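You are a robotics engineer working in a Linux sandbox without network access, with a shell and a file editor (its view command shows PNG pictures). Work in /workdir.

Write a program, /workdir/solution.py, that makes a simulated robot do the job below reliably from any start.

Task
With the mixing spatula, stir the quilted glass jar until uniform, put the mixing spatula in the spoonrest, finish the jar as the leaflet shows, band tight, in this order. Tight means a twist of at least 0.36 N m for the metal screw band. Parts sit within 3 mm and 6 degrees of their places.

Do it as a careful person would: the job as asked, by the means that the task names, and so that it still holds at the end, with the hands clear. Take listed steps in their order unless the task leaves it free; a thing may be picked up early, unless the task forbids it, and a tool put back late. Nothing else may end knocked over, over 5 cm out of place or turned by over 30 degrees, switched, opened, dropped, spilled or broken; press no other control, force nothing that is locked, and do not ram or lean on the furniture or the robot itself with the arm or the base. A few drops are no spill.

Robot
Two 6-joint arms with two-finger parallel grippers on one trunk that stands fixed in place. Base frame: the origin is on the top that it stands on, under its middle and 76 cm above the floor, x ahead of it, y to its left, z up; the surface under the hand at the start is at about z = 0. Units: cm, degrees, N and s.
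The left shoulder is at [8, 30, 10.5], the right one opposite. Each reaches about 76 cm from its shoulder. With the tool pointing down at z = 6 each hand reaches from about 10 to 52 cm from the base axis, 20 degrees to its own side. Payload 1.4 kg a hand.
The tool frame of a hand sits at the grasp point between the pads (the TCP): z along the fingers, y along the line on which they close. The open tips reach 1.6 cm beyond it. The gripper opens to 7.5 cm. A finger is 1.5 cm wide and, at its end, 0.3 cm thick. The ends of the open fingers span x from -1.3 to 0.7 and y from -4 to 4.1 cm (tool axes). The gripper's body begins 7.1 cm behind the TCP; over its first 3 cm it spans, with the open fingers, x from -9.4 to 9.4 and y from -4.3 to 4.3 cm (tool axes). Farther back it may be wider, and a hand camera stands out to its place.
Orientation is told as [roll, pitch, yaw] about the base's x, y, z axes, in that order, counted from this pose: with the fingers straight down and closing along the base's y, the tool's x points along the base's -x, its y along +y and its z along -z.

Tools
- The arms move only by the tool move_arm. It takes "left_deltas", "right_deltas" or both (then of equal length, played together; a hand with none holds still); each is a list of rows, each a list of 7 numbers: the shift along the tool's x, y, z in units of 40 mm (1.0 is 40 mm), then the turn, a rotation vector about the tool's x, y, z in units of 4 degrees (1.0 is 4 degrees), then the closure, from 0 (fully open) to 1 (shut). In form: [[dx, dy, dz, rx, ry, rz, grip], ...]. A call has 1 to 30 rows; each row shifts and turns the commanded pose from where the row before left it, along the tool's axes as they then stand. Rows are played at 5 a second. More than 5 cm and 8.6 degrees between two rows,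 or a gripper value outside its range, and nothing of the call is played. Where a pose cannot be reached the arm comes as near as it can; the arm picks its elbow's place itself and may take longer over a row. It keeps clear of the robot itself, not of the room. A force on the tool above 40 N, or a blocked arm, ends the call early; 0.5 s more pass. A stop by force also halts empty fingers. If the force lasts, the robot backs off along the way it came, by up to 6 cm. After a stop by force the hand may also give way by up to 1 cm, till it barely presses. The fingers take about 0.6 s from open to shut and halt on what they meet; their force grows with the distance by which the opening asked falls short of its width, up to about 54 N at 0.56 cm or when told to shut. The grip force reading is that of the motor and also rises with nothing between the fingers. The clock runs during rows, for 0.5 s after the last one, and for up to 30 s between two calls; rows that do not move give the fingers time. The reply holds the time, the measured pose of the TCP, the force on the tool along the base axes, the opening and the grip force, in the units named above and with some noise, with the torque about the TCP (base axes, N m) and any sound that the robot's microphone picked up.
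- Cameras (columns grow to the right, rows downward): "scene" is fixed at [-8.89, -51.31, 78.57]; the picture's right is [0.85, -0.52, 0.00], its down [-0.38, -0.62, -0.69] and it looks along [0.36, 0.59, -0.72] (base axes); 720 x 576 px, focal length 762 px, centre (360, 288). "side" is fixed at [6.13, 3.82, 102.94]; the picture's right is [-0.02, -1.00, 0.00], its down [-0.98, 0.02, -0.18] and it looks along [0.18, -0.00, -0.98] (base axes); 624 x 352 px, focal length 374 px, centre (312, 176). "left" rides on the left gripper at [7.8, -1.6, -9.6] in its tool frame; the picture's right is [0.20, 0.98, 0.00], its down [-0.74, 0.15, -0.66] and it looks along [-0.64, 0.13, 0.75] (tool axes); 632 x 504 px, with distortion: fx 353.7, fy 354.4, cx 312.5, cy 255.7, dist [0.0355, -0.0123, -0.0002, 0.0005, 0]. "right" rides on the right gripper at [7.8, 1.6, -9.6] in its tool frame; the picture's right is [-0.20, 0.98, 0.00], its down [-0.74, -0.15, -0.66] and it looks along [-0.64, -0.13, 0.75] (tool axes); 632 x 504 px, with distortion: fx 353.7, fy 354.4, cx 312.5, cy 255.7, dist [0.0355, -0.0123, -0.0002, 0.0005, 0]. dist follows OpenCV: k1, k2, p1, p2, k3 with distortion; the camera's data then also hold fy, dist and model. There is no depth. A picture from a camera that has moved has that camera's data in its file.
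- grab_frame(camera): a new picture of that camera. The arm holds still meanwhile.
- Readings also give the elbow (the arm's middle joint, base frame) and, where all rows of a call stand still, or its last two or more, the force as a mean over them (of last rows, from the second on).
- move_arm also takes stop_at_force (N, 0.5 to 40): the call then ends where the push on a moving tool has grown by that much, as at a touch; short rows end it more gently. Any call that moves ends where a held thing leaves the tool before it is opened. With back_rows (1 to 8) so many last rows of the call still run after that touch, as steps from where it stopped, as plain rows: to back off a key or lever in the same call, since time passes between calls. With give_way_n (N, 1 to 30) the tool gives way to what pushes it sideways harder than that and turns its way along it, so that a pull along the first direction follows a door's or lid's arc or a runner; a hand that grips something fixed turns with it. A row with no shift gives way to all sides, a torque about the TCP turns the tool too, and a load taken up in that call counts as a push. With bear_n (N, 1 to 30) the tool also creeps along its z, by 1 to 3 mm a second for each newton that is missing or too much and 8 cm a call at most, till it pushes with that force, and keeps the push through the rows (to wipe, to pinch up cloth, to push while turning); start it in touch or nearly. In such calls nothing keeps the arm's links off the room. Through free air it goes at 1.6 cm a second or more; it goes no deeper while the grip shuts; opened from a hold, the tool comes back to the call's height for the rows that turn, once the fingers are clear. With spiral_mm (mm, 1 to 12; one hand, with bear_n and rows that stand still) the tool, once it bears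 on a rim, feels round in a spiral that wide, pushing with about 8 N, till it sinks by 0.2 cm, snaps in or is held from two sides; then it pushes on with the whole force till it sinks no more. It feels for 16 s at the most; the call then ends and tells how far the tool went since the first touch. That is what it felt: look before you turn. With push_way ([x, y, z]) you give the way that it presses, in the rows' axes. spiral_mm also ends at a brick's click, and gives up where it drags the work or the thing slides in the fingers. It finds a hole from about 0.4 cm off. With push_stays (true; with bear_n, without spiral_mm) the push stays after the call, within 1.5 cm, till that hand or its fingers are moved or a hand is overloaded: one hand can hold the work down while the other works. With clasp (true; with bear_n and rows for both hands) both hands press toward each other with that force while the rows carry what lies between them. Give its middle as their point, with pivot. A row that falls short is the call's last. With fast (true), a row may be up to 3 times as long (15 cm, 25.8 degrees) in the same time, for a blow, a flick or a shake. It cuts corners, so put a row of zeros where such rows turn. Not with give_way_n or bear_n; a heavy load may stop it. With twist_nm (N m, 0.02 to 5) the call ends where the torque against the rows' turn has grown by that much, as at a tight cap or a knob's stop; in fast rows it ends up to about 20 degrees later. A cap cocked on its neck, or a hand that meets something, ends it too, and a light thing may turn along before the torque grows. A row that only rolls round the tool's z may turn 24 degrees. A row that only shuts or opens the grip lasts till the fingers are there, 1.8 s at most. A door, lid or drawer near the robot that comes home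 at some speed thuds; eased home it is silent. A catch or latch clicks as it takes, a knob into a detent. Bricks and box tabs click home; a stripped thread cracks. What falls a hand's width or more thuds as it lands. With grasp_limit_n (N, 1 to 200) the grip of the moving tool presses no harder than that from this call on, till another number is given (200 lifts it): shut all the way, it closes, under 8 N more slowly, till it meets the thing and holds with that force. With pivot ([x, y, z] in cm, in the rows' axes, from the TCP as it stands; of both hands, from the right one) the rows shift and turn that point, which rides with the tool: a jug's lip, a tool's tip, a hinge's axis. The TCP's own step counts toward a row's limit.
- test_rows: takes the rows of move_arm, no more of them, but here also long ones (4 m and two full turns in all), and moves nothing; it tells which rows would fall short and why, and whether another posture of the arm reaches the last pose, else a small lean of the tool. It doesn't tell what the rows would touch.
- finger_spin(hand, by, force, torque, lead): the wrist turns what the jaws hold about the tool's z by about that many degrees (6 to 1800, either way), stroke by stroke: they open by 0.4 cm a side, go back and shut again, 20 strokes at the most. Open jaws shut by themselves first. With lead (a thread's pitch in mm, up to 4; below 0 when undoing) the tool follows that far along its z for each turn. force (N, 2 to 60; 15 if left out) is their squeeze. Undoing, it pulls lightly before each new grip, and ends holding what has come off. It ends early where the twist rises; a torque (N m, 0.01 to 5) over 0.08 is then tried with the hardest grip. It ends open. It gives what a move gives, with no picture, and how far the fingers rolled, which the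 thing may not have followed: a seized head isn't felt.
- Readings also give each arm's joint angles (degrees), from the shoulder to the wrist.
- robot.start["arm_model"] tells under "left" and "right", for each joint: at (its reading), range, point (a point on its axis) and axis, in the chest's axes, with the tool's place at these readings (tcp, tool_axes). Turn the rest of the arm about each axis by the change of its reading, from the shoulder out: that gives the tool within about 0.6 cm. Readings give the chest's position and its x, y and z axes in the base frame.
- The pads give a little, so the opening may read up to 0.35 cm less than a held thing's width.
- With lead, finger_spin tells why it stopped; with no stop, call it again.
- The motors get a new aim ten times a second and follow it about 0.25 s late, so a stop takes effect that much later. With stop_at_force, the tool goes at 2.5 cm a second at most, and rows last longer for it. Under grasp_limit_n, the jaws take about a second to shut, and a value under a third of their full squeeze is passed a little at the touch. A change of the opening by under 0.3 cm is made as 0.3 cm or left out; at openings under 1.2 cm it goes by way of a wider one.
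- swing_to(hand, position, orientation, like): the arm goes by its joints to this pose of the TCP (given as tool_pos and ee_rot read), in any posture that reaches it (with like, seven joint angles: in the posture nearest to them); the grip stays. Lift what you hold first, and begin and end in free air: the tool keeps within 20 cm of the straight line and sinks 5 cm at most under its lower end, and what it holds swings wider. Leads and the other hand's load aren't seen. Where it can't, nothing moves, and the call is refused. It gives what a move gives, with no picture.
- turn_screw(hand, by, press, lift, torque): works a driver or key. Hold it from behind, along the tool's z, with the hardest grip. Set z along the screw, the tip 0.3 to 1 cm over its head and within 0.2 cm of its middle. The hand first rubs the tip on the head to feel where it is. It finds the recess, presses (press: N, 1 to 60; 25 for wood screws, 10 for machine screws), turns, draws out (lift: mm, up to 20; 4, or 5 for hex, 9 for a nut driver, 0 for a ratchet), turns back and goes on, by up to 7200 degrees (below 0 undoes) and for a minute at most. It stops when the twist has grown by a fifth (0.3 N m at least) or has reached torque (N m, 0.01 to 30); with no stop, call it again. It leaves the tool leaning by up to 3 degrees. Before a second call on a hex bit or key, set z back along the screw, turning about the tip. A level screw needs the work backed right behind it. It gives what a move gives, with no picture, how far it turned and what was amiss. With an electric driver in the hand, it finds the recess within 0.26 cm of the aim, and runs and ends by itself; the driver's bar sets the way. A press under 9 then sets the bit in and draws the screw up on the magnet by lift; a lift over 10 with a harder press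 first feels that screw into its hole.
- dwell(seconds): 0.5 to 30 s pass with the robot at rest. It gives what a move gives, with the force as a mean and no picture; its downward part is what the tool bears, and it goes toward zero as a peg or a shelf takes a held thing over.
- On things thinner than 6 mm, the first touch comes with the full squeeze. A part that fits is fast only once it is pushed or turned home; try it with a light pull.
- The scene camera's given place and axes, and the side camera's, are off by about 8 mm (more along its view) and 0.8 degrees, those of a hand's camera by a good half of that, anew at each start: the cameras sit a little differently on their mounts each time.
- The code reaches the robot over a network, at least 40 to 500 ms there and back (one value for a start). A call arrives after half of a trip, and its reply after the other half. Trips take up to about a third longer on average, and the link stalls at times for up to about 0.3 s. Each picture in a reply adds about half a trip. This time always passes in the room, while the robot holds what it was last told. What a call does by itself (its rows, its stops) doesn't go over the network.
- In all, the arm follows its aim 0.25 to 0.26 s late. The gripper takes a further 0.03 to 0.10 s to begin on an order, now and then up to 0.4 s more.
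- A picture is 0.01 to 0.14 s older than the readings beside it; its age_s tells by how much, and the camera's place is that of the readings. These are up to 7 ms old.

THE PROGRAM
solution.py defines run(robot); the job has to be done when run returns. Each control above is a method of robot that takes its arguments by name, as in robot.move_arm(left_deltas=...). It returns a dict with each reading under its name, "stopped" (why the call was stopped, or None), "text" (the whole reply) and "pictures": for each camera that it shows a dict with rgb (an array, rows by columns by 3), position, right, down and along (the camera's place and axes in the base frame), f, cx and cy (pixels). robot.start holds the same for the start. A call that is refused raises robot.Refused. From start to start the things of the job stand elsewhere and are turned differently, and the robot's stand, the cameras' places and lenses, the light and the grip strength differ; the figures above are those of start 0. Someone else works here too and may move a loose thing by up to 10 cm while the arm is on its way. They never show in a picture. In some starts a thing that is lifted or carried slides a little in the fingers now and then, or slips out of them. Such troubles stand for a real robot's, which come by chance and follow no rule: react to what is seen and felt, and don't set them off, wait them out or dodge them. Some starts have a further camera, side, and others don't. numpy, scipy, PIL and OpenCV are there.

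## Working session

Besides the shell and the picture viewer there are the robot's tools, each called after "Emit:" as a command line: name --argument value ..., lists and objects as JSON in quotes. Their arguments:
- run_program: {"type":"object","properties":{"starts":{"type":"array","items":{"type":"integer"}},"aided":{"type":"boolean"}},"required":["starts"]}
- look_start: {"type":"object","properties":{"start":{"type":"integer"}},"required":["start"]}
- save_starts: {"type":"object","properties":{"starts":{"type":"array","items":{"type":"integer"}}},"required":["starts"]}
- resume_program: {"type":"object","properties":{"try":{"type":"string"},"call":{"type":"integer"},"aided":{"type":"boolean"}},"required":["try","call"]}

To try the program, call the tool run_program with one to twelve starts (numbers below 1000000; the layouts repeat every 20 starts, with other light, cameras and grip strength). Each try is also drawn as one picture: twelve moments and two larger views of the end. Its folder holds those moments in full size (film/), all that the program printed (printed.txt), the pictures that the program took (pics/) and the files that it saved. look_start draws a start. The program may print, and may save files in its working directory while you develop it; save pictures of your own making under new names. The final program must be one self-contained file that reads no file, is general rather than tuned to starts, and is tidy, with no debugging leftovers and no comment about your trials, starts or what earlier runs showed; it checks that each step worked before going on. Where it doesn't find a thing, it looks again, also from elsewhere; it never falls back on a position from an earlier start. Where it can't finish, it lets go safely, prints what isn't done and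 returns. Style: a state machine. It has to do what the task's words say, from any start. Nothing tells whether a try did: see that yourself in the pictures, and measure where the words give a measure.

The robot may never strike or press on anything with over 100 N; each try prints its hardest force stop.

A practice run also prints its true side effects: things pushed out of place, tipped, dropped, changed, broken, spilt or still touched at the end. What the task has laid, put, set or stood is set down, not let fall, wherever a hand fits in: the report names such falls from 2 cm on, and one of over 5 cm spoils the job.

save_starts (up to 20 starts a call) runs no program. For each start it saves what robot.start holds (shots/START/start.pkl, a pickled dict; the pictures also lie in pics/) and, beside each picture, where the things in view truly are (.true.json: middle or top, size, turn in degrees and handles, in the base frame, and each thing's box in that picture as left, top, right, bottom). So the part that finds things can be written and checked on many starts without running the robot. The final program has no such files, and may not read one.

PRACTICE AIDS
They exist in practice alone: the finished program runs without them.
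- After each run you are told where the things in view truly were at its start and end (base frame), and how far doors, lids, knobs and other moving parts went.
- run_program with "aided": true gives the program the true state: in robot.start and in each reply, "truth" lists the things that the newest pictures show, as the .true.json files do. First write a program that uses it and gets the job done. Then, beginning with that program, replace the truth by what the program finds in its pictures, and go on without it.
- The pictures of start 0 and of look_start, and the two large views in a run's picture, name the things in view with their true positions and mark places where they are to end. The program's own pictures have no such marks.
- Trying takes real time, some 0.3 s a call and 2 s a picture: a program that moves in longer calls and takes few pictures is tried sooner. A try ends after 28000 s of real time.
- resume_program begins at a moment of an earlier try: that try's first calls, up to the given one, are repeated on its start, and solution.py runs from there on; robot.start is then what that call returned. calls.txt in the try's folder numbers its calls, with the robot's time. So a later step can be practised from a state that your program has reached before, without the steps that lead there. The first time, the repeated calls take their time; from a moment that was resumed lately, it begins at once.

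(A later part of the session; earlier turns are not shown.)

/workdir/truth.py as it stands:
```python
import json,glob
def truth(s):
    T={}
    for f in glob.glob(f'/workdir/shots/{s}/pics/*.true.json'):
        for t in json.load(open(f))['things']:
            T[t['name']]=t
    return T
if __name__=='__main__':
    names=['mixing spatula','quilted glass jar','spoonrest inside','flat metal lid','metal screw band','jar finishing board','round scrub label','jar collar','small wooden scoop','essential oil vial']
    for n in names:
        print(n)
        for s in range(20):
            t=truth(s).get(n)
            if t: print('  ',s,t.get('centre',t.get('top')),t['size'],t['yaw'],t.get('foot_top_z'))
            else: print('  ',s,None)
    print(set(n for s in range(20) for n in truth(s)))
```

```bash
cd /workdir; ls runs | tail -40
```

```text
035_start8
036_start8
037_start8
038_start8
039_start8
040_start8
041_start8
042_start8
043_start8
044_start8
045_start8
046_start0
046_start13
046_start14
047_start14
048_start14
049_start0
049_start13
049_start14
049_start5
050_start0
050_start13
050_start14
051_start0
052_start0
052_start13
052_start14
053_start14
054_start1
054_start2
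054_start3
055_start1
055_start10
055_start11
055_start2
055_start3
055_start4
055_start6
055_start7
055_start9
```

```bash
cd /workdir && grep -h 'find jar\|find band\|find board' runs/049_*/log.txt runs/054_*/log.txt runs/055_*/log.txt | paste - - - | sed 's/   find//g' | cut -c1-220; grep -h 'fit.* jar' runs/049_*/log.txt runs/054_*/log.txt runs/055_*/log.txt | cut -c1-120; cat dry2.py
```

```text
 jar [30.98  5.3  -0.29] 0 T [31.1, 5.1, 5.1] -90.0	 band [28.22 25.19 -0.62] 0 T [28.5, 24.9, 0.8] -60.0	 board [42.74 19.73 -0.75] 0 T [43.0, 19.5, 2.0] -90.0
 jar [31.06  4.19 -0.46] 0 T [31.1, 5.1, 5.1] -90.0	 band [29.13 24.06 -0.39] 0 T [28.5, 24.9, 0.8] -60.0	 board [43.41 18.07 -0.72] -2 T [43.0, 19.5, 2.0] -90.0
 jar [30.61  5.44 -0.27] 0 T [31.1, 5.1, 5.1] -90.0	 band [27.69 25.14 -0.09] 0 T [28.5, 24.9, 0.8] -60.0	 board [42.22 19.9  -0.35] 0 T [43.0, 19.5, 2.0] -90.0
 jar [31.45  0.17  0.08] 0 T [31.9, -0.1, 5.1] 131.0	 jar [29.84  5.56 -0.03] 0 T [31.1, 5.1, 5.1] -90.0	 band [26.76 25.2   0.02] 0 T [28.5, 24.9, 0.8] -60.0
 board [41.33 20.19 -0.22] 1 T [43.0, 19.5, 2.0] -90.0	 jar [27.92  8.32  0.48] 0 T [29.2, 8.3, 5.1] 170.0	 jar [29.74  5.25 -0.16] 0 T [31.1, 5.1, 5.1] -90.0
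 band [26.84 25.   -0.05] 0 T [28.5, 24.9, 0.8] -60.0	 board [41.11 20.23 -0.35] 0 T [42.7, 20.0, 2.0] -91.0	 jar [30.6   4.79 -0.31] 0 T [31.1, 5.1, 5.1] -90.0
 band [28.1  24.6  -0.29] 0 T [28.5, 24.9, 0.8] -60.0	 board [42.57 19.05 -0.57] 0 T [43.0, 19.5, 2.0] -90.0	 jar [30.48  4.18 -0.34] 0 T [31.1, 5.1, 5.1] -90.0
 band [28.41 24.13 -0.5 ] 0 T [28.5, 24.9, 0.8] -60.0	 board [42.69 18.36 -0.53] -1 T [43.0, 19.5, 2.0] -90.0	 jar [29.69  5.22 -0.25] 0 T None None
 band [26.98 24.9  -0.25] 0 T None None	 board [41.21 20.1  -0.43] 0 T None None	 jar [30.75  4.82 -0.3 ] 0 T None None
 band [28.33 24.61 -0.21] 0 T None None	 board [42.79 18.98 -0.41] 0 T None None	 jar [30.99  5.98 -0.45] 0 T None None
 band [27.7  25.74 -0.22] 0 T None None	 board [42.36 20.72 -0.54] 1 T None None	 jar [30.6   4.84 -0.36] 0 T None None
 band [28.06 24.63 -0.32] 0 T None None	 board [42.55 19.1  -0.57] 0 T None None	 jar [30.5   4.14 -0.52] 0 T None None
 band [28.35 24.05 -0.37] 0 T None None	 board [42.7  18.19 -0.59] -1 T None None	 jar [30.21  4.65 -0.25] 0 T None None
 band [27.87 24.44 -0.16] 0 T None None	 board [42.29 18.77 -0.38] -1 T None None	 jar [30.96  6.07 -0.19] 0 T None None
 band [27.56 25.83 -0.34] 0 T None None	 board [42.27 20.82 -0.6 ] 1 T None None	 jar [30.89  5.73 -0.47] 0 T None None
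 band [27.82 25.55 -0.32] 0 T None None	 board [42.   19.85 -0.51] 0 T None None	 jar [30.64  5.34 -0.08] 0 T None None
 band [28.11 25.18 -0.5 ] 0 T None None	 board [42.3  19.17 -0.64] 0 T None None	
   fit 23 jar  ['l75', 'l77'] [30.99  5.23 -0.26] y0 t0 q0.56 d0.08 T [31.1, 5.1, 5.1] 
   fit 25 jar  ['l75', 'l79'] [30.98  5.24 -0.25] y0 t0 q0.56 d0.02 T [31.1, 5.1, 5.1] 
   fit 26 jar  ['l86', 'l88'] [31.08  4.49 -0.3 ] y0 t0 q0.55 d0.76 T [31.3, 4.4, 5.1] 
   fit 34 jar  ['l118'] [31.16  4.59 -0.56] y0 t0 q0.60 d0.29 T [31.3, 4.4, 5.1] 
   fit 23 jar  ['l75', 'l77'] [31.04  4.25 -0.33] y0 t0 q0.61 d0.15 T [31.1, 5.1, 5.1] 
   fit 25 jar  ['l75', 'l79'] [31.04  4.25 -0.32] y0 t0 q0.61 d0.01 T [31.1, 5.1, 5.1] 
   fit 26 jar  ['l86', 'l88'] [31.33  3.44 -0.34] y0 t0 q0.62 d0.86 T [31.4, 4.3, 5.1] 
   fit 34 jar  ['l118'] [31.4   3.38 -0.57] y0 t0 q0.66 d0.25 T [31.4, 4.3, 5.1] 
   fit 31 jar  ['l139', 'l141'] [30.47  5.44  0.07] y0 t0 q0.63 d0.37 T [31.1, 5.1, 5.1] 
   fit 33 jar  ['l139', 'l143'] [30.47  5.45  0.08] y0 t0 q0.64 d0.01 T [31.1, 5.1, 5.1] 
   fit 34 jar  ['l150', 'l152'] [30.72  4.47  0.11] y0 t0 q0.65 d1.01 T [31.3, 4.2, 5.1] 
   fit 42 jar  ['l179'] [30.81  4.45 -0.2 ] y0 t0 q0.77 d0.32 T [31.3, 4.2, 5.1] 
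   fit 26 jar  ['l98', 'l100'] [29.84  5.65  0.15] y0 t0 q0.54 d0.20 T [31.1, 5.1, 5.1] 
   fit 28 jar  ['l98', 'l102'] [29.85  5.64  0.13] y0 t0 q0.55 d0.02 T [31.1, 5.1, 5.1] 
   fit 29 jar  ['l109', 'l111'] [29.9   5.67  0.11] y0 t0 q0.54 d0.06 T [31.1, 5.1, 5.1] 
   fit 37 jar  ['l140'] [29.96  5.51 -0.24] y0 t0 q0.66 d0.39 T [31.1, 5.1, 5.1] 
   fit 23 jar  ['l77', 'l79'] [29.64  5.31  0.16] y0 t0 q0.64 d0.34 T [31.1, 5.1, 5.1] 
   fit 23 jar  ['l76', 'l78'] [30.59  4.83 -0.16] y0 t0 q0.59 d0.15 T [31.1, 5.1, 5.1] 
   fit 23 jar  ['l76', 'l78'] [30.56  4.28 -0.38] y0 t0 q0.60 d0.13 T [31.1, 5.1, 5.1] 
   fit 23 jar  ['l75', 'l77'] [29.54  5.19  0.  ] y0 t0 q0.63 d0.29 T None 
   fit 23 jar  ['l77', 'l79'] [30.69  4.94  0.01] y0 t0 q0.66 d0.34 T None 
   fit 23 jar  ['l79', 'l81'] [30.99  6.01 -0.35] y0 t0 q0.58 d0.10 T None 
   fit 23 jar  ['l75', 'l77'] [30.6   4.8  -0.19] y0 t0 q0.59 d0.18 T None 
   fit 23 jar  ['l75', 'l77'] [30.35  4.31 -0.2 ] y0 t0 q0.61 d0.38 T None 
   fit 23 jar  ['l75', 'l77'] [30.31  4.53 -0.27] y0 t0 q0.62 d0.16 T None 
   fit 23 jar  ['l76', 'l78'] [30.89  6.13 -0.16] y0 t0 q0.55 d0.09 T None 
   fit 23 jar  ['l77', 'l79'] [30.82  5.77 -0.35] y0 t0 q0.59 d0.14 T None 
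"""oracle dry run: python dry2.py layout [thing dx dy]..."""
import sys
from dev import *
from truth import truth
from hands import hand,cKDTree
src=open('/workdir/dry.py').read();exec(src[src.index('class Fake'):src.index('os.makedirs')])
KEY={'jar':'quilted','lid':'flat metal','band':'screw band','label':'scrub label','collar':'collar','scoop':'scoop','vial':'vial','spatula':'spatula','spoonrest':'spoonrest','board':'board'}
ST=dict(STATES)
def dry(s,moves={},check=True,only=None,verbose=False):
    T=truth(s);f=Fake();b=Bench(f);cur=[None,None];worst={};where={}
    def true(th):
        t=[v for k,v in T.items() if KEY[th.name] in k][0];c=np.array(t.get('centre',t.get('top')));m=moves.get(th.name,(0,0,0))
        return level(np.r_[c[:2]+m[:2],th.heights[0]],(t['yaw']+(0 if th in(Spatula,Spoonrest) else 90)+m[2])*(len(th.yaws)>1))
    other=[(26,34.5,2.1,10.5),(33.5,41.5,1.7,8.2),(48.5,43.5,4.5,8),(-1,0,2.6,30),(0,0,5,6),(35.5,-2.7,2.2,1.8),(51.5,-23,4.5,5)]
    def survey(s):
        s.park(*s.arms)
        for th in THINGS: s.places[th]=true(th)
        s.clutter=np.array([np.r_[x,y,0]+r*direction(a) for x,y,r,h in other for a in range(0,360,45)])
    Bench.survey=survey;core.fit_edges=lambda e,g,v,sp,*a,**k:(g,.9);core.tint=lambda *a:0.;core.SWIRLS=(1,);core.ROUNDS=(1,1)
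    def shut(a,force):
        a.closure=1.;a.play([],still=1);a.opening=f.w[a.side]=Jar.width if(a.side=='right' and cur[1] is Band) else Jar.neck if cur[0]=='stir' else cur[1].width;f.lock[a.side]=a.opening
    Arm.press=lambda a,*x:None;Arm.shut=shut;f.lock={};f.rows=0;ma=f.move_arm;rp=f.rep;f.tq=0
    def rep():
        for k in list(f.lock):
            if f.w[k]>f.lock[k]: del f.lock[k]
            else: f.w[k]=f.lock[k]
        r=rp()
        if len(f.lock)==2 and cur[1] is Band: f.tq+=1
        r['left_wrist_torque']=[0,0,1.2*(f.tq>7)];return r
    f.rep=rep;H={}
    def note(k,d):
        if d<worst.get((cur[0],k),9):
            worst[cur[0],k]=d;fr=sys._getframe()
            while '/src/' not in fr.f_code.co_filename or 'b_arm' in fr.f_code.co_filename: fr=fr.f_back
            where[cur[0],k]='@%s:%d'%(fr.f_code.co_name,fr.f_lineno)+(' %s %s %s %s'%(b.left.true_pose(f.q['left'])[:3,3].round(),f.q['left'].round(),b.right.true_pose(f.q['right'])[:3,3].round(),f.q['right'].round()) if verbose else '')
    def move_arm(**kw):
        for k in('left','right'):
            for row in kw.get(k+'_deltas',[]):
                f.rep=lambda:None;ma(**{k+'_deltas':[row]});f.t-=.9;f.rep=rep
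                note('joint',f.c[k].margin(f.q[k])/2)
                if not check: continue
                W={}
                for a in b.arms:
                    w=round(max(f.w[a.side],f.lock.get(a.side,0)))
                    if(a.side,w)not in H: H[a.side,w]=hand(a,w)[::5]
                    W[a.side]=apply(a.true_pose(f.q[a.side]),H[a.side,w])
                a=getattr(b,k);P=W[k]
                if a.held is Spatula: P=np.vstack([P,apply(a.true_pose(f.q[k])@a.hold,np.linspace(-Spatula.tip,Spatula.tip,18))])
                if np.linalg.norm(W['left'].mean(0)-W['right'].mean(0))<35: note('hands',cKDTree(W['left' if k=='right' else 'right']).query(P,distance_upper_bound=3)[0].min()-.5)
                for x,y,r,h in other: note('o%d'%y,np.hypot(np.maximum(np.hypot(P[:,0]-x,P[:,1]-y)-r,0),np.maximum(P[:,2]-h,0)).min())
                for th,F in b.places.items():
                    if th is not cur[1] and th is not a.held and th not in(Board,Spoonrest) and(F[2,3]<8 or th in(Scoop,Vial)): note(th.name,th.distance(F,P).min())
                m=(P[:,1]>-12)&(P[:,1]<27)&(P[:,2]<27)
                if m.any(): note('leaf',((48.8+.58*P[m,2]-P[m,0])*.865).min())
        f.t+=.9;f.rows+=1;return rep()
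    f.move_arm=move_arm
    def ws(n,g):
        def h(b,th):
            cur[:]=n,th
            if only and not any(o in n for o in only+('survey',)): return
            try: return g(b,th)
            except StepFailed as e: print('!!',n,e);raise KeyboardInterrupt
        return h
    for k,v in ST.items(): STATES[k]=(ws(k,v[0]),)+v[1:]
    try: work(b,ORDER[0]);cur[0]='end';b.park(*b.arms)
    except KeyboardInterrupt: pass
    print(s,moves,'t',round(f.t),'calls',f.rows,('\n' if verbose else '; ').join('%s/%s %.1f%s'%(k[0].replace(' the ',' ')[:14],k[1],v,where[k]) for k,v in worst.items() if v<1 and not(k[1]=='jar' and not k[0].startswith('take'))),flush=True)
if __name__=='__main__':
    for s in sys.argv[1:]: dry(int(s))
```

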